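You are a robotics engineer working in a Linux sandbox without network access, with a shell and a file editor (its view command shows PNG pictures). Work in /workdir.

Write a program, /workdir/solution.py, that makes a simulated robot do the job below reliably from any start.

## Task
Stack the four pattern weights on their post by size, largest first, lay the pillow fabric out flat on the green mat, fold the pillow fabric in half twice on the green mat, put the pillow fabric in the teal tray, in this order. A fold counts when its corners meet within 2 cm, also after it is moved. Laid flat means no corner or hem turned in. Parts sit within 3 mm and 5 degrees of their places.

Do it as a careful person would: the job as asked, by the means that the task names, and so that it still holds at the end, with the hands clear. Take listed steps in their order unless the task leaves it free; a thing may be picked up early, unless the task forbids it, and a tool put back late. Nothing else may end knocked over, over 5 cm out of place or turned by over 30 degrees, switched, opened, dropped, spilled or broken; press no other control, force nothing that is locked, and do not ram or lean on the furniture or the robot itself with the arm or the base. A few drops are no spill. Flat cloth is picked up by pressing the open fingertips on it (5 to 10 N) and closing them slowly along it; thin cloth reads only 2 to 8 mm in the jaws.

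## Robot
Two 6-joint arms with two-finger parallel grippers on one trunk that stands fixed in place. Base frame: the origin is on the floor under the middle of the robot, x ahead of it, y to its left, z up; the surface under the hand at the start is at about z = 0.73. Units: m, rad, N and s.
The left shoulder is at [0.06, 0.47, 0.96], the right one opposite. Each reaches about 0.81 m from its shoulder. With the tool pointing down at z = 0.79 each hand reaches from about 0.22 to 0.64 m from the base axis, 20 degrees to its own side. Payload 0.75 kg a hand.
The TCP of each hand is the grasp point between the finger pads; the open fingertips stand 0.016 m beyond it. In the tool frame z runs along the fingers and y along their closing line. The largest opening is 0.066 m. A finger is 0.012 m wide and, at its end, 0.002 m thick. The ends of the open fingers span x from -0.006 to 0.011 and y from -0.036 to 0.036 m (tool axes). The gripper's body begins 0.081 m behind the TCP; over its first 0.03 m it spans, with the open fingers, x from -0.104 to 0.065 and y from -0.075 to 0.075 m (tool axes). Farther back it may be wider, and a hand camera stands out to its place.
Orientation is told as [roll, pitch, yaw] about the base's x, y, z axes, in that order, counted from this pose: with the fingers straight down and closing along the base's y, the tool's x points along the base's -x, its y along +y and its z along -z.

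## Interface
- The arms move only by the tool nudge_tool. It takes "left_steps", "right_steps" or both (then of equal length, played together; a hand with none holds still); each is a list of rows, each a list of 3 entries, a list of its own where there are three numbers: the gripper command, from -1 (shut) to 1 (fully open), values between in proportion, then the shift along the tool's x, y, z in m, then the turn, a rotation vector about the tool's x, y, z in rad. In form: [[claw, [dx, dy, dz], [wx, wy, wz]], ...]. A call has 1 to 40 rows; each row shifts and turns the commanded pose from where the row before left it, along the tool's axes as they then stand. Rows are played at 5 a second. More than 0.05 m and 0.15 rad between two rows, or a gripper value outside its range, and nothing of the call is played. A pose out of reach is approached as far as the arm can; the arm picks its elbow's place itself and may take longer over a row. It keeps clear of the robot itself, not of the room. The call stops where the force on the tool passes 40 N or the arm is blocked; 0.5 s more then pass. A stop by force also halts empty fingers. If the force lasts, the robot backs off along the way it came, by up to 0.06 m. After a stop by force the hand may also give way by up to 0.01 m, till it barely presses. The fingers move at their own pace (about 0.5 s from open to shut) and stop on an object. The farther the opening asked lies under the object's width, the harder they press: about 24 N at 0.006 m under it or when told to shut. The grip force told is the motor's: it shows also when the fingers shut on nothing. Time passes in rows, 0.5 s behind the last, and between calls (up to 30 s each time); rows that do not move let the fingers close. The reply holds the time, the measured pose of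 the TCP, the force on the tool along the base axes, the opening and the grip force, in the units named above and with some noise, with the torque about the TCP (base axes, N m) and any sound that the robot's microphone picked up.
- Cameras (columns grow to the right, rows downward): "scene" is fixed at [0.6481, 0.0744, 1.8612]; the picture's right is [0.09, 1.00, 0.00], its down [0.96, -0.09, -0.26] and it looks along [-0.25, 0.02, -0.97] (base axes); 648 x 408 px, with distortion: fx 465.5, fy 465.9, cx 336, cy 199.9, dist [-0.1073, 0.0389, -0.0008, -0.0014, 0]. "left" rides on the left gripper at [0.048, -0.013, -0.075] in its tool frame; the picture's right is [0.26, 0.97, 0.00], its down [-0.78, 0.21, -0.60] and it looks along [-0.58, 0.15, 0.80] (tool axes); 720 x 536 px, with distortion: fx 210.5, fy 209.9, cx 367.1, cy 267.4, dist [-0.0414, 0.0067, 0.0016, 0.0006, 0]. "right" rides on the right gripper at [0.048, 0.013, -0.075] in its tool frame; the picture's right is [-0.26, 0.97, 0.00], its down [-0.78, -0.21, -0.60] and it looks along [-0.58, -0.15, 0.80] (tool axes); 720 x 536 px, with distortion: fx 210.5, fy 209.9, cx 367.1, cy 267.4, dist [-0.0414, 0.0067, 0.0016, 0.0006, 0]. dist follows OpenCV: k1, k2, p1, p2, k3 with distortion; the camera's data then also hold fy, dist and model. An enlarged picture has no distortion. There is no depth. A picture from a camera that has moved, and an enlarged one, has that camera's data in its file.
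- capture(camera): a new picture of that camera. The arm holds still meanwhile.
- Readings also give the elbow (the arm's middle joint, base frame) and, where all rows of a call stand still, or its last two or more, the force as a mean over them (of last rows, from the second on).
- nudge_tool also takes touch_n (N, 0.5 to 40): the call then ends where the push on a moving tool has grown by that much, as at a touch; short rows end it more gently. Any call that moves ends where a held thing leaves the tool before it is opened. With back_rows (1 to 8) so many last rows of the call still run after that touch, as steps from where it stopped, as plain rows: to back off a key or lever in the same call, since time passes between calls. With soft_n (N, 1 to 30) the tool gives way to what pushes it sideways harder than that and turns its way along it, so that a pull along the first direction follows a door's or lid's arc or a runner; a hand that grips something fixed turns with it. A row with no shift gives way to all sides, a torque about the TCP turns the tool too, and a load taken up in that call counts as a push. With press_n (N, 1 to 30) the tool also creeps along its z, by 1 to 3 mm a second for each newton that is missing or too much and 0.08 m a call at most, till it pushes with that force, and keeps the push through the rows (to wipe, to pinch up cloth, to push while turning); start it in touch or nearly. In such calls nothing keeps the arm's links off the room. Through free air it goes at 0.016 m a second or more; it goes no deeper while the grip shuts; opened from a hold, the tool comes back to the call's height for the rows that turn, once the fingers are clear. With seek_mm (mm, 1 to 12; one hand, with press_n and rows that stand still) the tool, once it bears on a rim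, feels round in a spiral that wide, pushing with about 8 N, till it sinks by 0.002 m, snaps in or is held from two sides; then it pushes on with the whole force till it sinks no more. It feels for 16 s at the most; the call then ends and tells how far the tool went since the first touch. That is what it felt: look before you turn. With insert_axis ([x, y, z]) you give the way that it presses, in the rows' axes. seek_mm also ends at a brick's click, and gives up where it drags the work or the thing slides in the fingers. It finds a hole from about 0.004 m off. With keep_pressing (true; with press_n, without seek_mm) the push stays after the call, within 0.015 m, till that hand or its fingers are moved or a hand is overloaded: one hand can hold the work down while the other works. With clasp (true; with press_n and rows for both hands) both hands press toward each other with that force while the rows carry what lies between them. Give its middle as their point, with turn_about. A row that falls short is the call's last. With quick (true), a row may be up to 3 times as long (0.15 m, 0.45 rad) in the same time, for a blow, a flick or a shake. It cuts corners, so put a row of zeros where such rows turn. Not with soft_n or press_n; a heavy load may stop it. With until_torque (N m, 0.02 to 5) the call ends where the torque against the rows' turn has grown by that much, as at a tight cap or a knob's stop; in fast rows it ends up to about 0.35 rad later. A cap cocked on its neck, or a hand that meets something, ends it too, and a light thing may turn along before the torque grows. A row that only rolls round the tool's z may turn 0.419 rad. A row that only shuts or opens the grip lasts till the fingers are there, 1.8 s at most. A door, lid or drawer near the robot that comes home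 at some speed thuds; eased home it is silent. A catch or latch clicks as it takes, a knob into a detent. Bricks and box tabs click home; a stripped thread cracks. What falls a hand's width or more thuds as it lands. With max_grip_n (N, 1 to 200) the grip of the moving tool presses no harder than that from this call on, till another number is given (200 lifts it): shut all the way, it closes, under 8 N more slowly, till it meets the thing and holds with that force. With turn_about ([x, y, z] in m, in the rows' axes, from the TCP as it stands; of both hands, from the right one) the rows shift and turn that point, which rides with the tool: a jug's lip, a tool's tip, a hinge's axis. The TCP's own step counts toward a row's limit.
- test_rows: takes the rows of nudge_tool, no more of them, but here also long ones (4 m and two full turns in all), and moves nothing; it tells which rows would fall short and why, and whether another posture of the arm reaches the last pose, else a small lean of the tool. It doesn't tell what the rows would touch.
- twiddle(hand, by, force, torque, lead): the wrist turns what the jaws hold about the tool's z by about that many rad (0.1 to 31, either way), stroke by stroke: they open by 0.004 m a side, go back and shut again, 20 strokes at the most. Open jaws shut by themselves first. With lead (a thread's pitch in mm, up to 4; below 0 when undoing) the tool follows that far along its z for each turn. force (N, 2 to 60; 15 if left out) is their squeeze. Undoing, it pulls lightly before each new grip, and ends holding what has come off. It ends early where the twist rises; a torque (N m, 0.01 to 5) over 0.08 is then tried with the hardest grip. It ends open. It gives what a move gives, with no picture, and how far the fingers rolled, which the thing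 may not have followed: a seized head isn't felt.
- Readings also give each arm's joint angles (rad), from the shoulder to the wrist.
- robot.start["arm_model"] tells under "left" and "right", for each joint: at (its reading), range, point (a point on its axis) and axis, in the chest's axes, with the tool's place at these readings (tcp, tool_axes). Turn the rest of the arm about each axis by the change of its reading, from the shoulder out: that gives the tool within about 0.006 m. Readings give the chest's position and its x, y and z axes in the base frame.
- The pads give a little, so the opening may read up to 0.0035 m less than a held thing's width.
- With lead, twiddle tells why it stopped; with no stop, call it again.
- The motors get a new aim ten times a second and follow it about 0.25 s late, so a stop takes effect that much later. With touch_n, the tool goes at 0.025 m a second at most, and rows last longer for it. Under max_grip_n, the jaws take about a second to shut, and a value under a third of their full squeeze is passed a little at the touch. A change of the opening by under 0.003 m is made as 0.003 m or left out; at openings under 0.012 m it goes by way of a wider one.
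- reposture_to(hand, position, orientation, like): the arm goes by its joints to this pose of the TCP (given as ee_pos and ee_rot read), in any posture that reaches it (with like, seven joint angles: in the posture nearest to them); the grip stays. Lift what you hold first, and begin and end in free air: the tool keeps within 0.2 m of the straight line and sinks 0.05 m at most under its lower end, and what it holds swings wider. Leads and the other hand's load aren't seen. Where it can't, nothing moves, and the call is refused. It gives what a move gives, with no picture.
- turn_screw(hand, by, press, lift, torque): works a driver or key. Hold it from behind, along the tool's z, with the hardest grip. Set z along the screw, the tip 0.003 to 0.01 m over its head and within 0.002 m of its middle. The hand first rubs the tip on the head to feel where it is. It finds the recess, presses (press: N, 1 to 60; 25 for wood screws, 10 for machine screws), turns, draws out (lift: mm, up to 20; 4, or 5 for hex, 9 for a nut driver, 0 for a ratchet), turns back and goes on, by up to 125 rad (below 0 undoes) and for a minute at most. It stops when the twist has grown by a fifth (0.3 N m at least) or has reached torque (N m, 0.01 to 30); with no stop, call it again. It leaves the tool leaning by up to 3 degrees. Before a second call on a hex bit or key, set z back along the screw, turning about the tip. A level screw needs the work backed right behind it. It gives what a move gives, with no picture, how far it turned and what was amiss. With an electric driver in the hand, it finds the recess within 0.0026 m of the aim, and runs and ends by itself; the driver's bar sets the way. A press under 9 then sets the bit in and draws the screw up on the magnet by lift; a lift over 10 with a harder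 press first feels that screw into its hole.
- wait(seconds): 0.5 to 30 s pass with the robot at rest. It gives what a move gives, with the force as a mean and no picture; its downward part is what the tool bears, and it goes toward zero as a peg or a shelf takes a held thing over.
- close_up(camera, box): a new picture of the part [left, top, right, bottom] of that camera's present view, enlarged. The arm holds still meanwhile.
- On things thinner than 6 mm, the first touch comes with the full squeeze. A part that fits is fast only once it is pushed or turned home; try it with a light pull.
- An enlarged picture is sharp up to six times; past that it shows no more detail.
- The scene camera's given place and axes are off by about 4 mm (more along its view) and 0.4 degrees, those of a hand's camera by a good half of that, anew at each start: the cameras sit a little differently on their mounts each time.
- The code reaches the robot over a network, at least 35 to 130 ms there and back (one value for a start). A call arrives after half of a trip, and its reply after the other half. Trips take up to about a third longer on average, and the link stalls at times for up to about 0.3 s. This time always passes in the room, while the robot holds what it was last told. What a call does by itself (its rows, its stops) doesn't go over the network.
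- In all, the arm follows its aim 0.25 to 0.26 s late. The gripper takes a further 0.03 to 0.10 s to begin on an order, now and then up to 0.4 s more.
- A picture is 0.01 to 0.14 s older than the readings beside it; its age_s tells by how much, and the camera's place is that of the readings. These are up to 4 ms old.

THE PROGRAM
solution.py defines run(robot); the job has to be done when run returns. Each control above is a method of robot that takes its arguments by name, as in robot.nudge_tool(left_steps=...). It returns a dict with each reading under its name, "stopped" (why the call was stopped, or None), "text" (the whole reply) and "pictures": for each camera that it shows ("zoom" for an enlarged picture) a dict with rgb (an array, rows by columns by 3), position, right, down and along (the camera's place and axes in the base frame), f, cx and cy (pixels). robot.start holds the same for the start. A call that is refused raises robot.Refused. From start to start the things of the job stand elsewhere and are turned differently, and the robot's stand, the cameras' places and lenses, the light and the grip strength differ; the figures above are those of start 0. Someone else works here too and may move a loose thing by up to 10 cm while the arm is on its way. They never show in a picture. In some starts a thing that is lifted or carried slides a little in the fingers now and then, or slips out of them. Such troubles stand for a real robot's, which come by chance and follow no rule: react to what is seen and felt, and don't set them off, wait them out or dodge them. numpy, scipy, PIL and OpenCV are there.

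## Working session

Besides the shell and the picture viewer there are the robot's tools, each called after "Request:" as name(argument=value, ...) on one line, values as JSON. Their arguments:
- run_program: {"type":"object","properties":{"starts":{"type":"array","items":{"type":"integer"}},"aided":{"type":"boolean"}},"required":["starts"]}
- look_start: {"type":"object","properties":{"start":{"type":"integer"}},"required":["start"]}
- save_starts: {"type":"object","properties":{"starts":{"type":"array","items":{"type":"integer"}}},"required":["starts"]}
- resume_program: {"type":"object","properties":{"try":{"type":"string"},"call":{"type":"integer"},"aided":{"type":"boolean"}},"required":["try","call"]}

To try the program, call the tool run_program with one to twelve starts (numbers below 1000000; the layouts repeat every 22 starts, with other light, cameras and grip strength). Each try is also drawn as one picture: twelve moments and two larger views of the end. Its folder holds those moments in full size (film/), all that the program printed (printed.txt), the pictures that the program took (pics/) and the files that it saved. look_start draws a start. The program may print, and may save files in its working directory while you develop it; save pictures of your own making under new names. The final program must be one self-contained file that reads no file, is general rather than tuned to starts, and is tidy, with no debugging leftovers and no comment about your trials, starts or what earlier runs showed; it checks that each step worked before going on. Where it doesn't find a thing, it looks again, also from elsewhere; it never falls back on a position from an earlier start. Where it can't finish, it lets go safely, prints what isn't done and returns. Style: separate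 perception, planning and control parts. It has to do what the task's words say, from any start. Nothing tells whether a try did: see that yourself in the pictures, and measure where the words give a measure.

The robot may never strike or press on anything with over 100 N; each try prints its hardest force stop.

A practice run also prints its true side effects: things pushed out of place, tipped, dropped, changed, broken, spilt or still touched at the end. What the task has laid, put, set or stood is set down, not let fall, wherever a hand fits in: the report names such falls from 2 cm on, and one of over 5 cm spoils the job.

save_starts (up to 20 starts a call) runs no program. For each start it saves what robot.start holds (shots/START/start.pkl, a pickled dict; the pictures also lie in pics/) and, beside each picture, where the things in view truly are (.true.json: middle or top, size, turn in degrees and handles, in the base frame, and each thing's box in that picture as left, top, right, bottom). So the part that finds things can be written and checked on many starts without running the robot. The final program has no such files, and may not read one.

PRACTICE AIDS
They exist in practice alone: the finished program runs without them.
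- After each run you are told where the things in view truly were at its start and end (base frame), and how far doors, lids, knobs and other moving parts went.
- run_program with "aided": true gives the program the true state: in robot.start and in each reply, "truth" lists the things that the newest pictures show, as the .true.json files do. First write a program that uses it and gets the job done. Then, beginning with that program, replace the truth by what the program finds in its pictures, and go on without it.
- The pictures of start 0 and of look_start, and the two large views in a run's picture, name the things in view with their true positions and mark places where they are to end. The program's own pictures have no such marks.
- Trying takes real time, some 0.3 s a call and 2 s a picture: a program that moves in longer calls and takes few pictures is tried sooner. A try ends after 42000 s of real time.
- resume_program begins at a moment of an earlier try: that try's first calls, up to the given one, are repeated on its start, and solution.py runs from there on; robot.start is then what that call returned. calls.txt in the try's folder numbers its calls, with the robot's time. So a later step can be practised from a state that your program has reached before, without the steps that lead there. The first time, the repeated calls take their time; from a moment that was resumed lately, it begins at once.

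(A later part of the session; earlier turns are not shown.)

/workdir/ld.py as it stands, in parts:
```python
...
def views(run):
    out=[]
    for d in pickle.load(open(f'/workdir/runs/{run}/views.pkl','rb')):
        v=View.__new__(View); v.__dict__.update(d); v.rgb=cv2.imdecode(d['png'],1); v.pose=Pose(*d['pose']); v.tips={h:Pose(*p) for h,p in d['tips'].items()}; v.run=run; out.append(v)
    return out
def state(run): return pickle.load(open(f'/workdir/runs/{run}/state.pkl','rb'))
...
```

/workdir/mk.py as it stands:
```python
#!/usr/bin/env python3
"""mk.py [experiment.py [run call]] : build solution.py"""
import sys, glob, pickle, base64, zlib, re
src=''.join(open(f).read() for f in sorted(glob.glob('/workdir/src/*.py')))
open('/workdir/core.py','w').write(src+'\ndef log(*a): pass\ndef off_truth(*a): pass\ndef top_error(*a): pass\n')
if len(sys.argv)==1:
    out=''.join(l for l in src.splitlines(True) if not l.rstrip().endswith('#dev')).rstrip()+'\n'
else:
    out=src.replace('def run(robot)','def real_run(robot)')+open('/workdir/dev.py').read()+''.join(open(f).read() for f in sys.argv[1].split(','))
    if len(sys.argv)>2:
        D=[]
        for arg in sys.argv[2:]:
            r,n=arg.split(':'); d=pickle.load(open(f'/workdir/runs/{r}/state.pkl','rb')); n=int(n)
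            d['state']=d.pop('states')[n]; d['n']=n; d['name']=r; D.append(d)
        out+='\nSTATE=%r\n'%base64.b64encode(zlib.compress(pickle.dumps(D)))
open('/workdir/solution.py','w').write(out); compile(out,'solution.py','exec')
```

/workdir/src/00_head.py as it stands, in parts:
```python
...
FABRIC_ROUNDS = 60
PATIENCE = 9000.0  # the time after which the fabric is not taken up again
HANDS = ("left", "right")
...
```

```bash
cd /workdir; cat ld.py; sed -n 1,400p src/80_fold.py
```

```text
import os; os.environ['OMP_NUM_THREADS']='1'
import pickle, glob, json, sys, time
from core import *
from PIL import Image
np.set_printoptions(precision=4,suppress=True,linewidth=220)
def views(run):
    out=[]
    for d in pickle.load(open(f'/workdir/runs/{run}/views.pkl','rb')):
        v=View.__new__(View); v.__dict__.update(d); v.rgb=cv2.imdecode(d['png'],1); v.pose=Pose(*d['pose']); v.tips={h:Pose(*p) for h,p in d['tips'].items()}; v.run=run; out.append(v)
    return out
def state(run): return pickle.load(open(f'/workdir/runs/{run}/state.pkl','rb'))
def runs(pat): return sorted([os.path.basename(r) for r in glob.glob('/workdir/runs/'+pat) if os.path.exists(r+'/views.pkl')],key=lambda r:(r.split('_')[0],int(r.split('start')[1].split('_')[0])))
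def start(i): return pickle.load(open(f'/workdir/shots/{i}/start.pkl','rb'))
def sheet(ims,cols,w=None,out='/workdir/tmp/a.png',labels=None):
    ims=[np.uint8(i*255) if i.dtype==bool else i for i in ims]
    ims=[np.ascontiguousarray(np.dstack([i]*3) if i.ndim==2 else i) for i in ims]
    if w: ims=[cv2.resize(i,(w,int(i.shape[0]*w/i.shape[1])),interpolation=cv2.INTER_AREA if w<i.shape[1] else cv2.INTER_CUBIC) for i in ims]
    H=max(i.shape[0] for i in ims); W=max(i.shape[1] for i in ims); M=np.zeros((H*((len(ims)+cols-1)//cols),W*cols,3),np.uint8)
    for k,i in enumerate(ims):
        i=i.copy()
        if labels:
            for c,t in (((0,0,0),3),((255,255,0),1)): cv2.putText(i,str(labels[k]),(3,14),0,0.45,c,t,cv2.LINE_AA)
        M[H*(k//cols):H*(k//cols)+i.shape[0],W*(k%cols):W*(k%cols)+i.shape[1]]=i
    Image.fromarray(M).save(out)
def truth(i):
    out={}
    for p in glob.glob(f'/workdir/shots/{i}/pics/*true.json'):
        T=json.load(open(p)); T=[v for v in T.values() if isinstance(v,list)][0]; out.update({t['name']:t for t in T})
    return out
def rig0(i):
    class R: pass
    r=R(); r.start=start(i); return Rig(r)
def centre_on_crease(rig, grips):
    """Look from just above the grips, and tell them as shifted onto the fabric's middle line."""
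    rig.move({hand: raised(grip, 0.02) for hand, grip in grips.items()}, rest=1)
    centred = {}
    for hand, grip in grips.items():
        across = unit(grip.axes[:2, 1])
        centred[hand] = shifted(grip, across * (mirror_line(rig.hand_view(hand), grip.point, across) or 0.0))
    return centred


def try_pleats(rig, grips, pleat, follow, lenient=()):
    """Gather pleats, while the hands follow the closing fingers by some shift.

    Jaws that have not got all layers cleanly let them out again; tells these hands. The lenient ones keep a bunched pleat."""
    if not press_down(rig, grips, pleat.push):
        raise Mishap("a hand was stopped on its way")
    for hand in grips:
        if rig.push(hand) > 20:
            log('NOTE ease', hand, rig.push(hand))  #dev
            rig.move({hand: raised(rig.goal(hand), 0.0012)})
    closed = close_along(rig, grips, follow, pleat.grip)
    rig.move({hand: raised(shifted(grip, follow), 0.012) for hand, grip in grips.items()}, speed=0.05, rest=2)
    for h in grips: log('PINCHED', h, rig.opening(h)); rig.hand_view(h)  #dev
    thinnest, thickest = pleat.thickness
    failed = [hand for hand in grips if not (closed and thinnest < rig.opening(hand) < (np.inf if hand in lenient else thickest))]
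    if failed:
        press_down(rig, {hand: shifted(grips[hand], follow) for hand in failed})
        close_along(rig, failed, -follow, pleat.width)
        rig.move({hand: raised(grips[hand], 0.03) for hand in failed}, speed=0.1)
    return failed


def take_pleats(rig, grips, pleat, steps, follow=np.zeros(2), lenient=()):
    """Get a clean pleat in both hands, going aside by some steps if need be; tells the grips."""
    grips, failed = dict(grips), HANDS
    for count, step in enumerate((np.zeros(2), *steps)):
        grips.update({hand: shifted(grips[hand], step) for hand in failed})
        failed = try_pleats(rig, {hand: grips[hand] for hand in failed}, pleat, follow, lenient if count < len(steps) else HANDS)
        if not failed:
            return {hand: shifted(grip, follow) for hand, grip in grips.items()}
    raise Mishap("the jaws get no clean hold of all layers")


def check_fold(seen, size):
    cg('FOLD'); log('NOTE size', ss(1000 * (np.sort(seen.box.size) - size)), round(seen.area / size.prod(), 3))  #dev
    if np.abs(np.sort(seen.box.size) - size).max() > 0.04:
        raise Mishap("the fabric's corners do not meet")
    return seen


def fold_lengthwise(rig, table, seen):
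    """Lift the flat fabric by its middle line, so that its halves hang together, and trail it down as a strip."""
    grips, ahead = plan_crease_grips(rig.arms, table, seen), seen.box.axes[:, 0]
    if not travel(rig, grips, CREASE_PLEAT.width):
        raise Mishap("a hand was stopped on its way")
    grips = take_pleats(rig, centre_on_crease(rig, grips), CREASE_PLEAT, np.outer((0.004, -0.008, 0.006, -0.004), leftward(ahead)))
    for paths in plan_trail(grips, ahead):
        lead(rig, paths, speed=0.12, rest=2)
        if rig.goal("left").point[2] > 0.85: [rig.hand_view(h) for h in HANDS]; log('HANG'); fab()  #dev
    unscoop(rig, HANDS, -ahead, 0.03)
    return check_fold(look_afresh(rig, table), STRIP_SIZE)


def turn_strip(rig, table, seen, figure):
    """Turn the strip so that the end at which its lower layer stands out is the near one: that layer will go round
    the outside of the next fold. Tells on which side the strip then is open, and how far the layer stands out."""
    end = lower_layers_end(seen, figure)
    if end is None:
        raise Mishap("the fabric's corners do not meet")
    swivel(rig, plan_strip_turn(rig.arms, table, seen.box, end[0]), STROKING_JAWS)
    two(end[0])  #dev
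    return end


def press_end(rig, hand, corner):
    """Tip the packet's uppermost end forward: the grip has left a kink in it."""
    *approach, end = plan_end_press(rig.arms[hand], corner)
    travel(rig, {hand: approach[0]}, STROKING_JAWS)
    rig.move({hand: approach}, speed=0.08)
    press_down(rig, {hand: end}, 10.0)
    lift_off(rig, [hand])


def push_onto_mat(rig, table):
    """See that the strip's near end lies on the mat, at whose edge a fingertip would catch; tells its silhouette."""
    seen = check_fold(look_afresh(rig, table), STRIP_SIZE)
    depth = min(table.mat.depth(corner.place) for corner in seen.hem(-1).values())
    log('NOTE depth', round(1000 * depth))  #dev
    if depth > 0.007:
        return seen
    ahead = seen.box.axes[:, 0]
    stroke(rig, table, {HANDS[int(seen.middle[1] < 0)]: (seen.middle + 0.02 * ahead, (0.016 - depth) * ahead)}, 7.5)
    return check_fold(look_afresh(rig, table), STRIP_SIZE)


def fold_crosswise(rig, table, side, overhang):
    """Take the strip's near end, draw the strip within reach by it, and lay it on the far end."""
    grips, ahead = plan_end_grips(push_onto_mat(rig, table), side)
    if not travel(rig, grips, END_PLEAT.width):
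        raise Mishap("a hand was stopped on its way")
    relate()  #dev
    # The loose corners would not be caught so well a second time.
    grips = take_pleats(rig, grips, END_PLEAT, np.outer((-0.005, -0.004, 0.006), ahead), END_PLEAT.width / 2 * ahead, [side])
    middle = (grips["left"].point + grips["right"].point)[:2] / 2
    back = max(0.225, table.mat.corners[:, 0].min() - 0.075) - middle[0]
    lead(rig, plan_end_carry(rig.arms, table, grips, middle, ahead, [(0.0, 0.03, 0.3), (back, 0.19, 0.3)]), speed=0.1, rest=2)
    corner, middle = plan_end_place(look_at_fabric(rig, table), {hand: rig.goal(hand).point for hand in HANDS}, side,
                                    overhang, rig.opening(OTHER[side]))

    def lay(stations, **options):
        lead(rig, plan_end_carry(rig.arms, table, grips, middle, -corner.axes[0], stations), **options)
        shot(rig, side)  #dev

    log('NOTE end', ss(1000 * middle))  #dev
    lay([(-0.215, 0.17, 0.3), (-0.13, 0.14, 0.3), (-0.062, 0.06, 0.3), (-0.049, 0.024, 0.3)], speed=0.08, rest=1)
    # The rear fingers draw back to let the end spring open; it falls forward as the front ones leave.
    lay([(-0.072, 0.028, 0.0)], speed=0.014, jaws=dict.fromkeys(HANDS, 0.05), rest=1)
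    lay([(-0.045, 0.03, 0.0), (-0.02, 0.07, 0.0)], speed=0.05)
    park(rig, [OTHER[side]])
    press_end(rig, side, corner)
    seen = check_fold(look_afresh(rig, table), PACKET_SIZE)
    insets = (outermost_corners(seen.rim, corner) - corner.place) @ corner.axes.T
    log('NOTE beyond', ss(1000 * insets), ss(1000 * (TC() - corner.place) @ corner.axes.T) if Spy.truth else '')  #dev
    if length(np.minimum(insets - LOWEST_CORNER, 0)).max() > CORNERS_PARTED:
        raise Mishap("the strip's end has fallen beyond the other one")
    return seen


def turn_packet(rig, table, seen):
    swivel(rig, {"left": plan_packet_turn(rig.arms["left"], table, seen.box)}, FULL_OPENING)


def corner_gap(rig, table, hand, corner, figure):
    """Measure a packet's loose corner. Tells the uppermost layer's, how far that lies behind the one that is farthest
    along and how high it is, and the widest gap between the corners."""
    floor = table.floor_at(corner.place + 0.05 * corner.axes.sum(0))
    for backs in ((0.02, 0.11), (0.0, 0.08)):
        views = []
        for back in backs:
            travel(rig, {hand: plan_corner_look(rig.arms[hand], corner, back)}, FULL_OPENING, rest=2)
            views.append(rig.hand_view(hand, above(corner.place + list(product((-0.025, 0.15), (-0.025, 0.07))) @ corner.axes)))
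        uppermost, outermost = uppermost_corner(views, corner, figure), corners_in(views[0], corner, floor)
        if uppermost is not None and outermost is not None:
            break
    else:
        raise Mishap("the packet's corners do not lie open on each other")
    corners, (*behind, height) = np.vstack([uppermost, outermost]), uppermost - outermost[0]
    note_gap(corner, corners)  #dev
    return corner._replace(place=uppermost[:2]), behind @ corner.axes[0], height, length(corners[:, None] - corners).max()


def uncurl(rig, table, hand, corner):
    """Bend the kink behind a corner the other way: raise a ridge there between the fingertips, and draw it flat again."""
    pose = over_corner(corner, (0.024, 0.008), table.floor_at(corner.place + 0.05 * corner.axes.sum(0)) + 0.004)
    if has_room(table, pose, 0.043) and travel(rig, {hand: pose}, 0.04):
        if press_down(rig, {hand: pose}, 6.0):
            for opening in (0.019, 0.043):
                rig.set_jaws({hand: opening}, rows=4)
        lift_off(rig, [hand])


def even_corners(rig, table, side, figure, wanted):
    """Draw the packet's uppermost corner forward and lay it down, till it meets the others; tells the silhouette."""
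    tugs = uncurls = 0
    while True:
        seen = check_fold(look_afresh(rig, table), PACKET_SIZE)
        corner = loose_corner(seen, side)
        uppermost, behind, height, gap = corner_gap(rig, table, "right", corner, figure)
        if tugs < 3 and behind > 0.004 + 0.003 * tugs:
            tugs += 1
            rub(rig, "right", -(behind + 0.012) * corner.axes[0], plan_tug(seen, corner), 3.0)
        elif gap > wanted and uncurls < 1 + (height > 0.012):
            uncurls += 1
            uncurl(rig, table, "right", uppermost)
        elif gap > CORNERS_PARTED:
            raise Mishap("the fabric's corners do not meet")
        else:
            return seen


def take_packet(rig, table, seen, side, figure):
    """Scoop up the packet's closed end; the first pinch only presses its loop flat. Lest the upper layers be
    dragged along, the other hand pins them, and the finger that bears on them holds still."""
    flattening = PACKET_PLEAT._replace(thickness=(0.0, 0.0))
    for pleat in [flattening] + [PACKET_PLEAT._replace(width=width) for width in (0.035, 0.044, 0.038) * 4]:
        grips = {"left": plan_scoop(rig.arms["left"], table, seen, side, pleat.width)}
        pins = {"right": plan_pin(loose_corner(seen, side))}
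        if not (travel(rig, pins, STROKING_JAWS) and travel(rig, grips, pleat.width) and press_down(rig, pins, 9.0)):
            raise Mishap("a hand was stopped on its way")
        failed = try_pleats(rig, grips, pleat, -pleat.width / 2 * seen.box.axes[:, 1])
        lift_off(rig, pins)
        park(rig, pins)
        if not failed:
            return
        seen = even_corners(rig, table, side, figure, CORNERS_PARTED)
    raise Mishap("the jaws get no clean hold of all layers")


def put_in_tray(rig, table, side):
    """Draw the held packet over the tray's wall, so that its layers stay lying on each other."""
    survey(rig, table)
    tray = table.vessels["teal tray"].outline
    lead(rig, {"left": plan_tray_entry(tray, side)}, speed=0.08, rest=1)
    unscoop(rig, ["left"], tray.axes[:, 1], 0.036)


def settle_in_tray(rig, table, side, figure):
    """See that the packet lies within the tray with its corners together; a corner that stands up is laid down."""
    for wanted in (CORNERS_CLOSE, (CORNERS_CLOSE + CORNERS_MEET) / 2, CORNERS_MEET):
        seen = check_fold(look_afresh(rig, table), PACKET_SIZE)
        log('NOTE in', round(1000 * table.vessels["teal tray"].outline.depth(seen.rim).min()))  #dev
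        if table.vessels["teal tray"].outline.depth(seen.rim).min() < -0.01:
            raise Mishap("the packet hangs over the tray's wall")
        uppermost, behind, _, gap = corner_gap(rig, table, "left", loose_corner(seen, side), figure)
        if gap < wanted:
            return
        if wanted == CORNERS_MEET or max(behind, gap - 0.004) > 0.025:
            raise Mishap("the fabric's corners have parted in the tray")
        uncurl(rig, table, "left", uppermost)


def put_fabric_away(rig, table, to_do):
    """Spread the fabric, fold it and put it in the tray; after a mishap it is taken up afresh."""
    tried = []
    for spare in reversed(range(FABRIC_ROUNDS)):
        try:
            to_do[:] = STEPS[1:]
            set_down(rig, table)
            flat = spread_out(rig, table, tried)
            log('NOTE FLAT', round(Spy.t), true_slant()); draw(rig); KEEP['figure'] = flat.corner_figure()  #dev
            to_do.pop(0)
            figure = flat.corner_figure()
            side, overhang = turn_strip(rig, table, fold_lengthwise(rig, table, flat), figure)
            turn_packet(rig, table, fold_crosswise(rig, table, side, overhang))
            packet = even_corners(rig, table, side, figure, CORNERS_CLOSE)
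            to_do.pop(0)
            take_packet(rig, table, packet, side, figure)
            put_in_tray(rig, table, side)
            settle_in_tray(rig, table, side, figure)
            if Spy.t < KEEP.get('again', 0): continue  #dev
            to_do.pop(0)
            return
        except Mishap as mishap:
            log('NOTE MISHAP', traceback.format_exc().split('Mishap: ')[-1].strip())  #dev
            if not spare or rig.reading["t"] > PATIENCE:
                raise
            print(f"{rig.reading['t']:.0f} s: taking the fabric up again, as {mishap}.")


def run(robot):
    rig, table, to_do = Rig(robot), None, list(STEPS)
    try:
        table = Table(calibrate(rig))
        stack_weights(rig, table)
        put_fabric_away(rig, table, to_do)
    except (StepFailed, robot.Refused) as trouble:
        print(f"Stopped, as {trouble}. Not done: {'; '.join(to_do)}.")
    try:
        set_down(rig, table)
        park(rig)
    except (StepFailed, robot.Refused) as trouble:
        print(f"The hands are not clear, as {trouble}.")
```

```bash
cd /workdir; cat src/75_fabric.py
```

```text
def look_at_fabric(rig, table):
    """The fabric's silhouette, from an enlarged picture of wherever it lies."""
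    for _ in range(3):
        extent = fabric_extent(rig.scene_view())
        if extent is not None:
            top = TopView(rig.scene_view(above(extent.grown(0.05).corners)), extent.middle,
                          length(extent.size) / 2 + 0.05, 0.001, table.floor_at(extent.middle) + 0.003)
            for patch in fabric_patches(top):
                fab(); log('   seen', round(top.area(patch), 4), Silhouette(top, patch).box)  #dev
                return Silhouette(top, patch)
    raise Mishap("the fabric is not to be seen")


def look_afresh(rig, table):
    """Take the hands out of the way and see how everything stands; tells the fabric's silhouette.

    Fabric that shows before the table's edge has come along on a finger, and is gripped lest it fall."""
    park(rig)
    survey(rig, table)
    seen = look_at_fabric(rig, table)
    nearest = seen.rim[np.argmin(seen.rim[:, 0])]
    if WORK_AREA.depth(nearest) < -0.02:
        rig.set_jaws({HANDS[int(nearest[1] < 0)]: FABRIC_GRIP})
        raise Mishap("the fabric has caught on a finger")
    return seen


def take_tip(rig, table, hand, tip, bite, later):
    """Pinch a tip of the fabric after a close look at it; its middle line is to run in another direction later.

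    Tells the grip."""
    arm, swing = rig.arms[hand], wrapped(bearing(later) - bearing(tip.inward))
    pose, cost = plan_bite(arm, table, tip, bite, swing)
    if cost > 10:
        raise Mishap("a tip of the fabric is out of reach")
    if not travel(rig, {hand: pose}, bite.opening):
        raise Mishap("a hand was stopped on its way")
    if table.vessel_at(tip.place) == "basket":
        return gather(rig, hand, pose)
    tip = tip_near(rig.hand_view(hand), tip)
    closer, cost = plan_bite(arm, table, tip, bite, swing)
    log('closer', (1000 * (closer.point - pose.point)).round(), round(cost, 2))  #dev
    return grip_on(tip, pinch(rig, hand, closer if cost < 10 else pose))


def keep_one_layer(rig, hand):
    """Tell whether a pinch has a single layer; several would never fall apart, and are put down again."""
    if rig.opening(hand) < ONE_LAYER:
        return True
    log('NOTE layers')  #dev
    rig.move({hand: raised(rig.goal(hand), -0.028)}, speed=0.1)
    let_go(rig, [hand], PLEAT_WIDTH)
    return False


def span_of(rig):
    return float(length(rig.goal("left").point - rig.goal("right").point))


def hang_from(rig, hand, place):
    """Lift the fabric clear of everything by one hand, and bring it over a place."""
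    arm, start = rig.arms[hand], rig.goal(hand)
    rig.move({hand: [reaching(arm, np.maximum(start.point, above(start.point, 0.15)), facing_of(start)),
                     reaching(arm, above(arm.within(start.point, 0.58), 0.56)),
                     reaching(arm, above(arm.within(place, 0.7), 0.55))]}, speed=0.24, rest=2)


def set_down(rig, table):
    """Lay whatever fabric the hands hold on the mat, and let go of it."""
    hands = [hand for hand in HANDS if rig.jaws[hand] <= FABRIC_GRIP]
    if len(hands) == 2:
        stations = [held_across(table.mat, -0.05, np.clip(span_of(rig), 0.22, 0.34), height) for height in (0.2, 0.02)]
        rig.move(plan_carry(rig.arms, table, {hand: facing_of(rig.goal(hand)) for hand in HANDS}, stations))
    elif hands:
        hand, = hands
        park(rig, [OTHER[hand]])
        hang_from(rig, hand, np.array([0.42, -0.15 * SIDE[hand]]))
        stations = [above(rig.goal(hand).point, 0.42)]
        stations += [above(table.mat.place((-0.05, SIDE[hand] * way)), height) for way, height in ((0.1, 0.1), (0.12, 0.02))]
        rig.move({hand: [reaching(rig.arms[hand], point) for point in stations]})
    if hands:
        let_go(rig, hands, 0.05)


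def hold_out(rig, table, spot, grips, way, stations):
    """Carry the held edge of the fabric through stations, as it is to be laid down going ahead (1) or back (-1)."""
    ahead, across = spot.axes.T
    facings = {hand: heading(bearing(-way * ahead - SIDE[hand] * across) + grips[hand].skew) for hand in HANDS}
    carry(rig, table, facings, [held_across(spot, *station) for station in stations], 0.15, rest=2)
    fab()  #dev


def sight_hanging_tip(rig, hand, twist):
    """Turn the hanging fabric, bring its lowest tip to the height of a level hand, and find it; None if it is gone."""
    arm, holder = rig.arms[hand], rig.arms[OTHER[hand]]
    top = rig.goal(OTHER[hand]).point
    region = Rectangle(top[:2], np.full(2, 0.22), bearing(arm.outward(top)))
    rig.move({hand: side_pose(arm, above(top, 0.28), 0.2)}, jaws={hand: FULL_OPENING})
    tip = hanging_tip([rig.hand_view(hand)], region._replace(size=region.size * [0, 1]), (0.01, 0.42))
    if tip is None:
        return None
    rise = min(TABLE_Z + 0.15 - tip.point[2], TABLE_Z + 0.63 - top[2])
    height = tip.point[2] + rise - TABLE_Z
    facing = heading(bearing(holder.outward(top)) + twist)
    rig.move({OTHER[hand]: reaching(holder, top + rise * UP, facing)}, rest=2)
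    views = []
    for aside in (-0.13, 0.22, 0.03):
        rig.move({hand: side_pose(arm, above(top, height + 0.05), 0.15, SIDE[hand] * aside)}, rest=1)
        views.append(rig.hand_view(hand, np.concatenate([above(region.grown(-0.03).corners, height + way)
                                                         for way in (-0.05, 0.04)])))
    return hanging_tip(views, region, (max(height - 0.06, 0.08), height + 0.05))


def take_hanging_corner(rig, hand):
    """Take the lowest corner of the fabric that hangs from the other hand, once it is turned edgeways
    to the jaws. Tells the way from grip to grip."""
    arm, holder, twist = rig.arms[hand], OTHER[hand], 0.0
    clear = side_pose(arm, above(rig.goal(holder).point, 0.28), 0.2)
    rig.swing(hand, clear)
    for tolerance in (0.55, 0.65, 0.9, 1.6, 1.6, 1.6):
        tip = sight_hanging_tip(rig, hand, twist)
        log('NOTE tip', tip_error(rig, hand, tip and tip.point))  #dev
        if tip is None:
            twist = wrapped(2 * (twist + 0.7)) / 2
            continue
        askew = wrapped(2 * (tip.plane - bearing(arm.outward(tip.point)))) / 2
        log('NOTE', round(np.degrees(askew)))  #dev
        twist = wrapped(2 * (twist - askew)) / 2 if abs(twist - askew) > 2.2 else twist - askew
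        if abs(askew) > tolerance:
            continue
        grip = tip.point + HANGING_GRIP.offset[0] * UP
        rig.move({hand: [side_pose(arm, grip, back) for back in (0.09, 0.03)]})
        rig.hand_view(hand)  #dev
        rig.steer(hand, side_pose(arm, grip, -0.016))
        rig.set_jaws({hand: AIR_GRIP}, rows=3)
        log('PINCHED', hand, rig.opening(hand))  #dev
        if rig.opening(hand) > AIR_GRIP + 0.0003:
            chord, grip = span_of(rig), grip + 0.05 * UP
            aslant = grip + (chord - 0.04) * unit([0, SIDE[holder], 1])
            rig.move({hand: side_pose(arm, grip), holder: reaching(rig.arms[holder], aslant, facing_of(rig.goal(holder)))})
            rig.swing(hand, side_pose(arm, grip + 0.02 * UP, lean=0.4))
            return chord
        rig.set_jaws({hand: FULL_OPENING})
        rig.move({hand: side_pose(arm, grip, 0.12)})
    rig.swing(hand, side_pose(arm, clear.point, lean=0.3))
    raise Mishap("no corner of the fabric hangs free")


def trail_next_corner(rig, table, spot, keepers, chord):
    """Trail the fabric away from the robot, and let go with a hand that can then take a better corner.

    Tells that hand and the corner, or None for a hidden one."""
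    hand, span = OTHER[keepers[0]], np.clip(chord - 0.012, 0.24, 0.44)
    grips = {keepers[0]: HANGING_GRIP, hand: Grip(None, bearing(facing_of(rig.goal(hand))) + SIDE[hand] * np.pi / 2)}
    lane = Rectangle(np.array([0.3, spot.middle[1] / 2]), None, 0.0)
    hold_out(rig, table, lane, grips, 0, [(0.12, span - 0.01, 0.4), (0.0, span, 0.4)])
    hold_out(rig, table, lane, grips, 0, [(0.0, span, 0.37), (0.31, span, 0.09)])
    keeper, corner = next_corner(rig.arms, table, look_at_fabric(rig, table), {hand: rig.goal(hand).point for hand in HANDS}, keepers)
    log('NOTE', round(1000 * chord), held_corners(rig), keeper[0], corner and which_corner(corner))  #dev
    hand = OTHER[keeper]
    carry(rig, table, {hand: facing_of(rig.goal(hand))}, [{hand: above(rig.goal(hand).point, 0.04)}])
    let_go(rig, [hand], 0.04)
    park(rig, [hand])
    return hand, corner


def shed(rig, table, spot, hand):
    """Stand the held hem on end under the hand that has just taken it, so that a flap that lay over it slides off."""
    carry(rig, table, {side: facing_of(rig.goal(side)) for side in HANDS},
          [{side: above(rig.goal(side).point, 0.14) for side in HANDS},
           {side: above(spot.place((-0.02, SIDE[side] * 0.06)), 0.55 if side == hand else 0.23) for side in HANDS}], rest=3)
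    fab()  #dev


def unfurl(rig, table, spot, hand):
    """Open out the fabric that a hand holds by any point. The other hand takes the corner that hangs lowest,
    and one of them then takes the next corner. Till that gives them a long hem, they go on by turns."""
    grips = {}
    for _ in range(4):
        if Spy.t > KEEP.get('limit', 1e9): raise StepFailed('time')  #dev
        hang_from(rig, hand, np.array([0.44, 0.03 * SIDE[hand]]))
        chord, grips[OTHER[hand]] = take_hanging_corner(rig, OTHER[hand]), HANGING_GRIP
        keepers = [OTHER[hand], hand] if hand in grips else [OTHER[hand]]
        hand, corner = trail_next_corner(rig, table, spot, keepers, chord)
        if corner:
            grips[hand] = take_tip(rig, table, hand, corner, hem_bite(hand, -1), np.array([1.0, -SIDE[hand]]))
        if not (corner and keep_one_layer(rig, hand)):
            park(rig, [hand])
            hand = OTHER[hand]
            continue
        shed(rig, table, spot, hand)
        seen = lay_out(rig, table, spot, grips, -1, HEM_SPAN + 0.015)
        if seen.is_spread():
            return
        if seen.depth(rig.goal(hand).point) < -0.09:
            hand = OTHER[hand]
        let_go(rig, [OTHER[hand]], 0.04)
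        park(rig, [OTHER[hand]])
    raise Mishap("the fabric shows no long hem")


def trail_out(rig, table, spot, grips, way, stations):
    """Hang the fabric up by the long hem in the hands and lower it through stations."""
    carry(rig, table, {hand: facing_of(rig.goal(hand)) for hand in HANDS},
          [{hand: np.maximum(rig.goal(hand).point, above(rig.goal(hand).point, 0.14)) for hand in HANDS}])
    hold_out(rig, table, spot, grips, way, [(0.0, stations[0][1] - 0.005, 0.38), stations[0]])
    hold_out(rig, table, spot, grips, way, stations[1:])


def lay_out(rig, table, spot, grips, way, span=HEM_SPAN):
    """Lay the fabric on its spot by the long hem in the hands, going ahead (1) or back (-1), and let go
    if it has spread. Tells its silhouette before that."""
    trail_out(rig, table, spot, grips, way, [(way * (0.14 - short), span, height) for short, height in landing(0.3, 0.024)])
    seen = look_at_fabric(rig, table)
    log('NOTE dis', round(1000 * seen.disorder(-way)), *map(which_corner, seen.hem(-way).values()))  #dev
    if seen.is_spread():
        unpinch(rig, table, grips, hem_corners(*spot.corners[list(Silhouette.HEMS[way])], way))
    return seen


def take_hem(rig, table, spot, seen, way):
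    """Take the far (1) or the near (-1) hem by both its ends; tells the grips."""
    ahead, across = spot.axes.T
    grips = {}
    for hand, corner in seen.hem(way).items():
        grips[hand] = take_tip(rig, table, hand, corner, hem_bite(hand, way), -way * ahead - SIDE[hand] * across)
        if len(grips) == 1:
            rig.move({hand: shifted(rig.goal(hand), -0.03 * SIDE[hand] * across)})
    log('grips', grips)  #dev
    return grips


def turn_over(rig, table, spot, seen):
    """Lay the fabric on its other face: the far hem is trailed back to the near side."""
    grips = {hand: grip._replace(skew=grip.skew - SIDE[hand] * np.pi / 2) for hand, grip in take_hem(rig, table, spot, seen, 1).items()}
    trail_out(rig, table, spot, grips, -1, [(short - 0.14, HEM_SPAN, height) for short, height in landing(0.3, 0.03)])
    rig.hand_view('left'); rig.hand_view('right')  #dev
    let_go(rig, HANDS, 0.04)


def flatten_corners(rig, table, seen):
    """Find the corners that stand up, and pinch their kinks the other way; tells whether there were any."""
    standing = []
    for hand, indices in zip(HANDS, ((0, 1), (2, 3))):
        travel(rig, {hand: plan_end_look(rig.arms[hand], seen, hand)}, FULL_OPENING, rest=1)
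        for index in indices:
            corner = seen.corners()[index]
            view = rig.hand_view(hand, above(Rectangle(corner.place + 0.03 * corner.inward, np.full(2, 0.15), 0.0).corners))
            log('NOTE rise', index, round(1000 * corner_rise(view, rig.scene, seen, index)), true_rise(corner))  #dev
            if corner_rise(view, rig.scene, seen, index) > 0.006:
                standing.append(index)
        park(rig, [hand])
    for index in standing:
        hand = HANDS[index < 2]
        path = plan_flattening(rig.arms[hand], table, seen, index)
        if path and travel(rig, {hand: path[0]}, KINK_SPAN):
            if rig.move({hand: path[:-1]}, speed=0.08) and press_down(rig, {hand: path[-1]}):
                for opening in (0.003, KINK_SPAN + 0.004):
                    rig.set_jaws({hand: opening}, rows=6)
            lift_off(rig, [hand])
            if Spy.truth: rig.hand_view(hand); log('NOTE ironed', index, true_rise(seen.corners()[index]))  #dev
    return bool(standing)


def smooth(rig, table, seen):
    """Draw the fabric onto the mat, rub turned-in corners open, stretch slack lines and flatten standing corners.

    Tells its silhouette."""
    done, flattenings = [], 0
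    while seen.is_spread():
        gaps(); log('NOTE', ''.join('xo'[int(o)] for o in seen.open_corners()), round(1000 * seen.deepest_dent()), round(1000 * table.mat.depth(seen.rim).min()))  #dev
        opened = seen.open_corners()
        slack = [line for line in (*seen.HEMS.values(), *seen.DIAGONALS)
                 if line not in done and seen.shortfall(line) > 0.012 and opened[list(line)].all()]
        tucked = [index for index in range(4) if index not in done and not opened[index]]
        if not seen.is_roughly_flat():
            break
        if table.mat.depth(seen.rim).min() < -0.003 and done.count("slid") < 2:
            done.append("slid")
            log('NOTE slide')  #dev
            stroke(rig, table, plan_slide(table, seen), 7.5)
        elif tucked:
            done.append(tucked[0])
            plan = plan_rub(rig.arms, table, seen, tucked[0])
            log('NOTE rub', tucked[0], plan is not None)  #dev
            if plan:
                rub(rig, *plan)
        elif slack and opened.all():
            done.append(max(slack, key=seen.shortfall))
            log('NOTE stretch', *done[-1])  #dev
            stroke(rig, table, plan_stretch(seen, done[-1]))
        elif flattenings < 2 and flatten_corners(rig, table, seen):
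            done, flattenings = [], flattenings + 1
        else:
            break
        seen = look_afresh(rig, table)
    return seen


def spread_out(rig, table, tried):
    """Get the fabric to lie flat on the mat, from whatever state it is in; tells its silhouette."""
    ways, choosy = [], 2
    for _ in range(12):
        seen, spot = smooth(rig, table, look_afresh(rig, table)), plan_spot(table)
        if table.mat.depth(seen.rim).min() > -0.003 and seen.is_flat() and plan_crease_grips(rig.arms, table, seen):
            return seen
        if rig.reading["t"] > PATIENCE:
            break
        if Spy.t > KEEP.get('limit', 1e9): raise StepFailed('time')  #dev
        way = plan_relay(rig.arms, table, seen, ways)
        log('NOTE relay', way)  #dev
        ways.append(way)
        if way is None:
            hand, tip = plan_heap_grip(rig.arms, table, seen, tried)
            ways.clear()
            tried.append(tip.place)
            take_tip(rig, table, hand, tip, HEAP_BITE, tip.inward)
            if table.vessel_at(tip.place) == "basket" or not choosy or keep_one_layer(rig, hand):
                unfurl(rig, table, spot, hand)
            else:
                choosy -= 1
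        elif way == 0:
            turn_over(rig, table, spot, seen)
        elif not lay_out(rig, table, spot, take_hem(rig, table, spot, seen, way), way).is_spread():
            raise Mishap("a corner has slipped out")
    raise Mishap("the fabric does not lie flat")
```

```bash
cd /workdir; cat tmp/ed10.py tmp/ed11.py | head -220
```

```text
import sys; sys.path.insert(0,'/workdir')
from ed import *
sub('src/60_calib.py','''        if rig.move(paths, speed=0.23):
            return
    raise''','''        if rig.move(paths, speed=0.23):
            return
        for hand in hands:  # one that has come too near the trunk gets free only by going ahead
            point, axes = raised(rig.goal(hand), 0.02)
            rig.move({hand: Pose(np.r_[max(point[0], 0.32), point[1:]], axes)}, speed=0.24)
    raise''','''    park(rig)
    mat = find_mat(rig.scene_view())
    if mat is None:
        raise StepFailed("the green mat is not to be seen")
''','''    for _ in range(3):
        park(rig)
        mat = find_mat(rig.scene_view())
        if mat is not None:
            break
    else:
        raise StepFailed("the green mat is not to be seen")
''')
sub('src/55_hands.py','''        press_down(rig, {OTHER[hand]: starts[OTHER[hand]]}, 11.0)
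        press_down(rig, {hand: starts[hand]}, push)
        rig.move({hand: shifted(rig.goal(hand), shift)}, speed=0.04)
''','''        if press_down(rig, {OTHER[hand]: starts[OTHER[hand]]}, 11.0) and press_down(rig, {hand: starts[hand]}, push):
            rig.move({hand: shifted(rig.goal(hand), shift)}, speed=0.04)
''')
sub('src/20_fabric_view.py','''def best_match(''','''def likeness(one, other):
    """The correlation of two figures; zero if either is blank."""
    one, other = (figure.ravel() - figure.mean() for figure in (one, other))
    return one @ other / (length(one) * length(other) + 1e-3)


def best_match(''','np.corrcoef(ahead[both, 0], behind[both, 0])[0, 1]','likeness(ahead[both, 0], behind[both, 0])',
'''np.corrcoef(seen[part].ravel(), figure[part].ravel())[0, 1]''','likeness(seen[part], figure[part])',
'        likeness = [max(best','        matches = [max(best','np.array(likeness) >','np.array(matches) >')
sub('src/00_head.py','CORNERS_MEET = 0.0185','CORNERS_CLOSE = 0.0145  # corners that are nearer than this can only lose by being handled\nCORNERS_MEET = 0.0185')
sub('src/80_fold.py','figure, kinked=False):','figure, wanted):','''    tugs, uncurls, wanted = 0, 0, CORNERS_MEET if kinked else CORNERS_PARTED
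''','''    tugs = uncurls = 0
''','elif uncurls < kinked + (height > 0.009) * (2 if wanted < gap < 0.028 else kinked):','elif gap > wanted and uncurls < 1 + (height > 0.012):',
'seen = even_corners(rig, table, side, figure)','seen = even_corners(rig, table, side, figure, CORNERS_PARTED)','figure, kinked=True)','figure, CORNERS_CLOSE)',
'''    for spare in (2, 1, 0):
        seen = check_fold(look_afresh(rig, table), PACKET''','''    for wanted in (CORNERS_CLOSE, (CORNERS_CLOSE + CORNERS_MEET) / 2, CORNERS_MEET):
        seen = check_fold(look_afresh(rig, table), PACKET''','gap < CORNERS_MEET - 0.002 * spare:','gap < wanted:','if not spare or max(behind','if wanted == CORNERS_MEET or max(behind',
'''        except Mishap:
''','''        except Mishap as mishap:
''','''> PATIENCE:
                raise
''','''> PATIENCE:
                raise
            print(f"{rig.reading['t']:.0f} s: taking the fabric up again, as {mishap}.")
''')
import sys; sys.path.insert(0,'/workdir')
from ed import *
redef('src/40_fabric_plan.py','plan_corner_looks','''
def plan_corner_look(arm, corner, back):
    """The pose from which a hand's camera looks down on a loose corner from some way behind it:
    as steeply as the arm reaches, so that it sees past the walls of a tray."""
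    foot, upright = shifted(over_corner(corner, (back, 0.025), 0.0), -0.05 * leftward(corner.axes[0]))
    for lean in np.arange(0.0, 0.6, 0.02):
        axes = turn(-lean * np.r_[leftward(arm.outward(foot)), 0]) @ upright
        pose = Pose(foot + TRAVEL_HEIGHT * axes[:, 2] / axes[2, 2], axes)
        if arm.overreach(*pose) < 0.015:
            break
    return pose
''')
sub('src/80_fold.py','''    views, floor = [], table.floor_at(corner.place + 0.05 * corner.axes.sum(0))
    for pose in plan_corner_looks(corner):
        travel(rig, {hand: pose}, FULL_OPENING, rest=1)
        views.append(rig.hand_view(hand, above(corner.place + list(product((-0.025, 0.15), (-0.025, 0.07))) @ corner.axes)))
    uppermost, outermost = uppermost_corner(views, corner, figure), corners_in(views[0], corner, floor)
    if uppermost is None or outermost is None:
        raise''','''    floor = table.floor_at(corner.place + 0.05 * corner.axes.sum(0))
    for backs in ((0.02, 0.11), (0.0, 0.08)):
        views = []
        for back in backs:
            travel(rig, {hand: plan_corner_look(rig.arms[hand], corner, back)}, FULL_OPENING, rest=2)
            views.append(rig.hand_view(hand, above(corner.place + list(product((-0.025, 0.15), (-0.025, 0.07))) @ corner.axes)))
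        uppermost, outermost = uppermost_corner(views, corner, figure), corners_in(views[0], corner, floor)
        if uppermost is not None and outermost is not None:
            break
    else:
        raise''')
```

```bash
cd /workdir; grep -n "likeness\|def plan_corner_look\|def uppermost_corner\|def corners_in\|def loose_corner" src/*.py; cat runs/171_start270/printed.txt | tail -40; ls runs/171_start270
```

```text
src/20_fabric_view.py:13:def likeness(one, other):
src/20_fabric_view.py:61:                matches.append((likeness(ahead[both, 0], behind[both, 0]), offset, slant))
src/20_fabric_view.py:233:def loose_corner(packet, side):
src/20_fabric_view.py:245:def corners_in(view, corner, floor):
src/20_fabric_view.py:264:def uppermost_corner(views, corner, figure):
src/20_fabric_view.py:280:        return -np.mean([likeness(seen[part], figure[part])
src/40_fabric_plan.py:326:def plan_corner_look(arm, corner, back):
calls.txt
film
film.png
log.txt
pics
printed.txt
solution.py
state.pkl
views.pkl
```

```bash
cd /workdir; sed -n 1,70p src/20_fabric_view.py; sed -n 225,310p src/20_fabric_view.py; grep -n "matches" src/20_fabric_view.py; tail -30 runs/171_start270/log.txt | cut -c1-200
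```

```text
def orange_coloured(rgb):
    hue, saturation, _ = hue_saturation_value(rgb)
    glaring = (rgb[..., 0] > 225) & (rgb[..., 1] < 0.8 * rgb[..., 0])  # the red is cut off, so the colour pales
    return (hue > 5) & (hue < 28) & (saturation > 0.4) & (tint(rgb) > 0.13) | glaring & (saturation > 0.3)


def print_of(rgb):
    """The print's figure: high on its lavender leaves, low on its orange ground."""
    light = np.log(np.float32(rgb) + 12)
    return cv2.GaussianBlur(light[..., 2] - light[..., 0], (0, 0), 1.5)


def likeness(one, other):
    """The correlation of two figures; zero if either is blank."""
    one, other = (figure.ravel() - figure.mean() for figure in (one, other))
    return one @ other / (length(one) * length(other) + 1e-3)


def best_match(picture, pattern):
    """How well a pattern fits into a picture at best, and at which row and column."""
    _, score, _, (column, row) = cv2.minMaxLoc(cv2.matchTemplate(picture, pattern, cv2.TM_CCOEFF_NORMED))
    return score, row, column


def millimetres(grid):
    """A grid that is told in millimetres, as a two-way array of places."""
    return 0.001 * np.moveaxis(grid, 0, -1)


def printed(top):
    """Where a map shows the orange and lavender print."""
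    _, saturation, value = hue_saturation_value(top.rgb)
    tints, orange = tint(top.rgb), orange_coloured(top.rgb)
    if top.area(orange) < 2e-4:
        return np.zeros_like(orange)
    bright = value > 0.4 * np.median(value[orange])
    mask = (tints > np.median(tints[orange]) - 0.27) & (bright | (saturation > 0.35))
    mask &= cv2.dilate(np.uint8(orange & bright), top.disc(0.036)) > 0
    return top.opened(top.closed(mask, 0.003), 0.003)


def fabric_patches(top):
    """The parts of a map that show the print, largest first."""
    return top.patches(printed(top), 4e-4)


def mirror_line(view, place, across):
    """How far the fabric's middle line passes from a place, in a direction across it; None if it does not show.

    The print is mirrored about that line."""
    top = TopView(view, place, 0.09, 0.001, 0.002)
    figure, shown = print_of(top.rgb), cv2.erode(np.uint8(printed(top)), top.disc(0.004))
    layers, matches = np.dstack([figure, shown]), []
    for slant in np.linspace(-0.16, 0.16, 9):
        axes = heading(bearing(across) + slant + np.array([0, np.pi / 2]))
        strip = top.sample(place[:2] + millimetres(np.mgrid[-60:61, -50:51:2]) @ axes, layers)
        for offset in range(-25, 26):
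            ahead, behind = strip[63 + offset:96 + offset], strip[25 + offset:58 + offset][::-1]
            both = ahead[..., 1] * behind[..., 1] > 0.99
            if both.sum() > 250:
                matches.append((likeness(ahead[both, 0], behind[both, 0]), offset, slant))
    score, offset, slant = max(matches, default=(0, 0, 0))
    log('NOTE axis', round(score, 2), offset, round(slant, 2))  #dev
    return 0.001 * offset if score > 0.6 else None


Tip = namedtuple("Tip", "place inward angle")


def hem_corners(right, left, way):
        return None
    return "right" if right[1] > left[1] else "left", 0.001 * abs(right[1] - left[1])


# Where the four corners of a packet lie, and the ways from there along its long and its short hems.
LooseCorner = namedtuple("LooseCorner", "place axes")


def loose_corner(packet, side):
    """The loose corner of a packet that lies with its closed end to the left, and was folded open on a given side."""
    axes = np.array([packet.box.axes[:, 1], -SIDE[side] * packet.box.axes[:, 0]])
    return LooseCorner(packet.tip_toward(-axes.sum(0)).place, axes)


def outermost_corners(rim, corner):
    """The corners that stand out at a packet's loose corner, from the one farthest along to the one farthest across."""
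    rim = rim[length(rim - corner.place) < 0.035]
    return rim[np.argmin(rim @ corner.axes.T @ [[1, 1, 0.35], [0.35, 1, 1]], axis=0)]


def corners_in(view, corner, floor):
    """The outermost corners as a close picture shows them; None if it does not."""
    top = TopView(view, corner.place, 0.06, 0.0005, floor + 0.003)
    for patch in fabric_patches(top)[:1]:
        return above(outermost_corners(top.outline(patch), corner), floor + 0.001)
    return None


def print_place(view, corner, figure, first, last):
    """Find the rows of a flat corner's figure between two distances from its short hem on a packet. Tells how well
    they fit, how many millimetres along and across the loose corner they put their own, and how they are turned."""
    def fit(yaw):
        places = corner.place + millimetres(np.mgrid[first - 20:last + 34, -16:84]) @ corner.axes @ turn(yaw * UP)[:2, :2]
        score, along, across = best_match(print_of(view.sample(above(places, 0.008))), figure[first:last, 4:])
        return score, along - 20, across - 20, yaw

    return max(map(fit, np.linspace(-0.2, 0.2, 9)))


def uppermost_corner(views, corner, figure):
    """The corner of a packet's uppermost layer, found by laying the print of a flat corner on it; None if it does not show."""
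    def surface(along, across, yaw, height, sag, curl, flap, arch):
        """The points of a corner, by the millimetre, that sags and then curls up toward its short hem, most at its tip.
        Its long hem arches just behind that."""
        rows, columns = grid = np.mgrid[:60, :36]
        slopes = (np.interp(rows, [19, 25, 41, 47], [curl, sag, sag, 0.0])
                  + flap * np.interp(rows, [19, 25], [1, 0]) * np.interp(columns, [0, 24], [1, 0]),
                  arch * np.interp(rows, [0, 22, 44], [0, 1, 0]) * np.interp(columns, [19, 25], [1, 0]))
        losses, rises = np.swapaxes([np.flip(np.cumsum(np.flip([1 - np.cos(slope), np.sin(slope)], axis), axis), axis)
                                     for axis, slope in enumerate(slopes, 1)], 0, 1)
        places = (millimetres(grid + losses) + 0.001 * np.array([along, across])) @ corner.axes @ turn(yaw * UP)[:2, :2]
        return above(corner.place + places) + 0.001 * (height + rises.sum(0)[..., None]) * UP

    def misfit(shape):
        shown = [print_of(view.sample(surface(*shape))) for view in views]
        return -np.mean([likeness(seen[part], figure[part])
                         for seen, part in product(shown, (np.s_[2:16, 2:18], np.s_[2:25, 2:36], np.s_[2:60, 2:36]))])

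    def fit(curls):
        first = np.array(min((flat + rest + (0, 0) for rest in product((4, 8, 12, 16), (-0.4, -0.1, 0.2, 0.5), curls)), key=misfit))
        simplex = np.vstack([first, first + np.diag([1.5, 1.5, 0.04, 2, 0.15, 0.15, 0.2, 0.2])])
        return minimize(misfit, first, method="Nelder-Mead", options=dict(initial_simplex=simplex, xatol=0.01))

    nearer, farther = (print_place(views[0], corner, figure, first, first + 40)[0] for first in (45, 85))
    log('NOTE ruck', round(nearer, 2), round(farther, 2))  #dev
    if nearer < 0.7 or farther < 0.56:  # the layer is rucked or turned back, and the next one shows in its place
        return None
    flat = print_place(views[0], corner, figure, 26, 76)[1:]
    best = min(fit(np.arange(-1, 0, 0.25)), fit(np.arange(0, 1.3, 0.25)), key=lambda result: result.fun)
    log('NOTE fit', round(-best.fun, 2), best.x[3:].round(1))  #dev
    return surface(*best.x)[0, 0] if best.fun < -0.76 else None


def fabric_extent(view):
    """A rectangle around the fabric, wherever it is on the table; None if it is not to be seen."""
    top = TopView(view, WORK_AREA.middle, 0.75, 0.002, 0.02)
    patches = [patch for patch in fabric_patches(top)
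               if top.area(patch) > 0.004 and WORK_AREA.depth(top.places[patch].mean(0)) > 0]
    return Rectangle.around(top.outline(patches[0])) if patches else None


# The lowest point of hanging fabric, and the bearing along which the fabric lies flat just above it.
HangingTip = namedtuple("HangingTip", "point plane")


def hanging_tip(views, region, heights):
53:    layers, matches = np.dstack([figure, shown]), []
61:                matches.append((likeness(ahead[both, 0], behind[both, 0]), offset, slant))
62:    score, offset, slant = max(matches, default=(0, 0, 0))
159:        matches = [max(best_match(other, own[3:-3, 3:-3])[0] for other in prints if other is not own) for own in prints]
161:        return (np.array(matches) > 0.55) & (np.array(bluntness) < self.OPEN_CORNER)
[311 466s 1572r] weight tray [ 0.3645 -0.402 ] 0.81 ('off', [-1.5, -0.0], 0.736)
[313 466s 1575r]    fabric [[0.284, -0.071, 0.734], [0.281, -0.06, 0.731], [0.276, -0.07, 0.731], [0.283, -0.071, 0.733]] open 0.26 top 0.758 {}
[313 466s 1575r]    seen 0.0351 Rectangle(middle=array([0.3516, 0.0371]), size=array([0.171 , 0.2231]), yaw=np.float64(-0.05895985653131876))
[313 466s 1575r] NOTE FOLD[11,[3,-3,4],[0,8,1],[-5,-2,1],[2,-3,3]]
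[313 466s 1575r] NOTE size [16,6] 1.043
[317 473s 1580r] NOTE ruck 0.94 0.82
[317 473s 1582r] NOTE fit 0.94 [ 6.8  0.1 -0.1  0.3 -0.4]
[317 473s 1582r] NOTE gap 13 [0,6,12] true 12 [[0,6,4],[10,3,1],[0,-2,1],[-1,5,3]]
[321 483s 1593r]    right [0.3094 0.0002 0.7349] err [ 3.8  5.2 10.4] [ 1.2 -0.5 -0.7] F [-2.8, -4.2, 20.3] o 0.0046 q [1.   0.73 1.65 0.47 0.45 0.59]
[322 484s 1598r]    right [0.3091 0.0003 0.7352] err [3.6 5.3 8.7] [ 1.2 -0.7 -0.2] F [0.8, 1.6, 8.9] o 0.0049 q [1.   0.73 1.65 0.47 0.46 0.58]
[324 486s 1620r]    left [0.3817 0.1273 0.7313] err [ 6.1 -2.   7.2] [-0.7 -0.7  0.2] F [-1.2, 1.6, 16.6] o 0.0344 q [0.81 0.73 1.56 0.02 0.79 0.68]
[326 490s 1657r] PINCHED left 0.0034
[330 494s 1681r] post [ 0.5383 -0.3032] 0.72 ('off', [-0.7, -1.2], 0.772)
[330 494s 1682r] teal tray [0.3619 0.3869] 0.72 ('off', [0.9, -1.1], 0.75)
[330 494s 1682r] basket [0.6501 0.3294] 0.69 ('off', [0.1, -2.6], 0.76)
[330 494s 1683r] weight tray [ 0.3645 -0.402 ] 0.81 ('off', [-1.5, -0.0], 0.736)
[335 508s 1756r] post [ 0.5384 -0.3033] 0.72 ('off', [-0.6, -1.3], 0.772)
[335 508s 1757r] teal tray [0.361  0.3864] 0.83 ('off', [-0.0, -1.6], 0.75)
[335 508s 1757r] basket [0.6502 0.3295] 0.67 ('off', [0.2, -2.5], 0.76)
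[335 508s 1758r] weight tray [ 0.3645 -0.4021] 0.81 ('off', [-1.5, -0.1], 0.736)
[337 508s 1760r]    fabric [[0.299, 0.271, 0.739], [0.299, 0.277, 0.735], [0.296, 0.268, 0.735], [0.299, 0.27, 0.738]] open 0.26 top 0.759 {}
[337 508s 1760r]    seen 0.0361 Rectangle(middle=array([0.367 , 0.3813]), size=array([0.1712, 0.2291]), yaw=np.float64(-0.03467968371501184))
[337 508s 1760r] NOTE FOLD[9,[1,0,9],[1,6,5],[-2,-4,5],[1,-2,8]]
[337 508s 1760r] NOTE size [16,12] 1.071
[337 508s 1760r] NOTE in 5
[341 514s 1765r] NOTE ruck 0.94 0.84
[341 514s 1766r] NOTE fit 0.93 [10.6  0.  -0.1  0.3 -0.4]
[341 514s 1766r] NOTE gap 11 [3,2,15] true 9 [[3,2,9],[9,2,5],[-1,-1,5],[2,2,8]]
[341 514s 1766r] NOTE DONE 514
[341 514s 1766r] end
```

```bash
cd /workdir; sed -i 's/^PATIENCE = 9000.0/PATIENCE = 3200.0/' src/00_head.py; ./mk.py; cat > tmp/smoke.py <<'E'
import sys; sys.path.insert(0,'/workdir')
from ld import *
import solution as S
V=views('171_start270'); st=state('171_start270'); fig=st['keep']['figure']
for v in V: v.__class__=S.View
print(len(V), [(k,type(x).__name__) for k,x in V[-1].__dict__.items()][:30])
print(list(st.keys()), list(st['states'].keys())[-3:] if isinstance(st['states'],dict) else len(st['states']))
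for v in V[-6:]: print(getattr(v,'camera',None), getattr(v,'name',None), getattr(v,'n',None), v.rgb.shape)
E
python3 tmp/smoke.py; grep -n "class Table" -A28 src/*.py | cut -c1-170
```

```text
119 [('n', 'int'), ('kind', 'str'), ('hand', 'str'), ('pose', 'Pose'), ('focal', 'ndarray'), ('centre', 'ndarray'), ('distortion', 'ndarray'), ('png', 'ndarray'), ('tips', 'dict'), ('opening', 'dict'), ('truth', 'dict'), ('rgb', 'ndarray'), ('run', 'str')]
['start', 'states', 'errors', 'scene', 'gains', 'keep'] [339, 340, 341]
None None 330 (408, 648, 3)
None None 335 (408, 648, 3)
None None 336 (408, 648, 3)
None None 337 (411, 648, 3)
None None 339 (540, 720, 3)
None None 341 (540, 720, 3)
src/15_things.py:87:class Table:
src/15_things.py-88-    """Where things were last seen."""
src/15_things.py-89-
src/15_things.py-90-    def __init__(self, mat):
src/15_things.py-91-        self.mat = mat
src/15_things.py-92-        self.post = None
src/15_things.py-93-        self.weights = {}
src/15_things.py-94-        self.vessels = {}
src/15_things.py-95-
src/15_things.py-96-    @property
src/15_things.py-97-    def obstacles(self):
src/15_things.py-98-        post = [Obstacle(Rectangle(self.post, np.full(2, width), 0.0), height)
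src/15_things.py-99-                for width, height in ((0.95 * POST_BASE_DIAMETER, POST_BASE_HEIGHT), (0.05, POST_HEIGHT))]
src/15_things.py-100-        return list(self.vessels.values()) + post
src/15_things.py-101-
src/15_things.py-102-    def vessel_at(self, place):
src/15_things.py-103-        return next((name for name, vessel in self.vessels.items() if vessel.outline.depth(place) > 0), None)
src/15_things.py-104-
src/15_things.py-105-    def floor_at(self, place):
src/15_things.py-106-        name = self.vessel_at(place)
src/15_things.py-107-        return VESSELS[name].floor if name else 0.0
src/15_things.py-108-
src/15_things.py-109-    def see_post(self, view):
src/15_things.py-110-        near, spread = (self.mat.middle, 0.55) if self.post is None else (self.post, 0.2)
src/15_things.py-111-        seen = find_post(view, near, spread, 0.002)
src/15_things.py-112-        self.post = self.post if seen is None else seen
src/15_things.py-113-
src/15_things.py-114-    def see_vessel(self, view, name, near, spread=0.12):
src/15_things.py-115-        kind = VESSELS[name]
```

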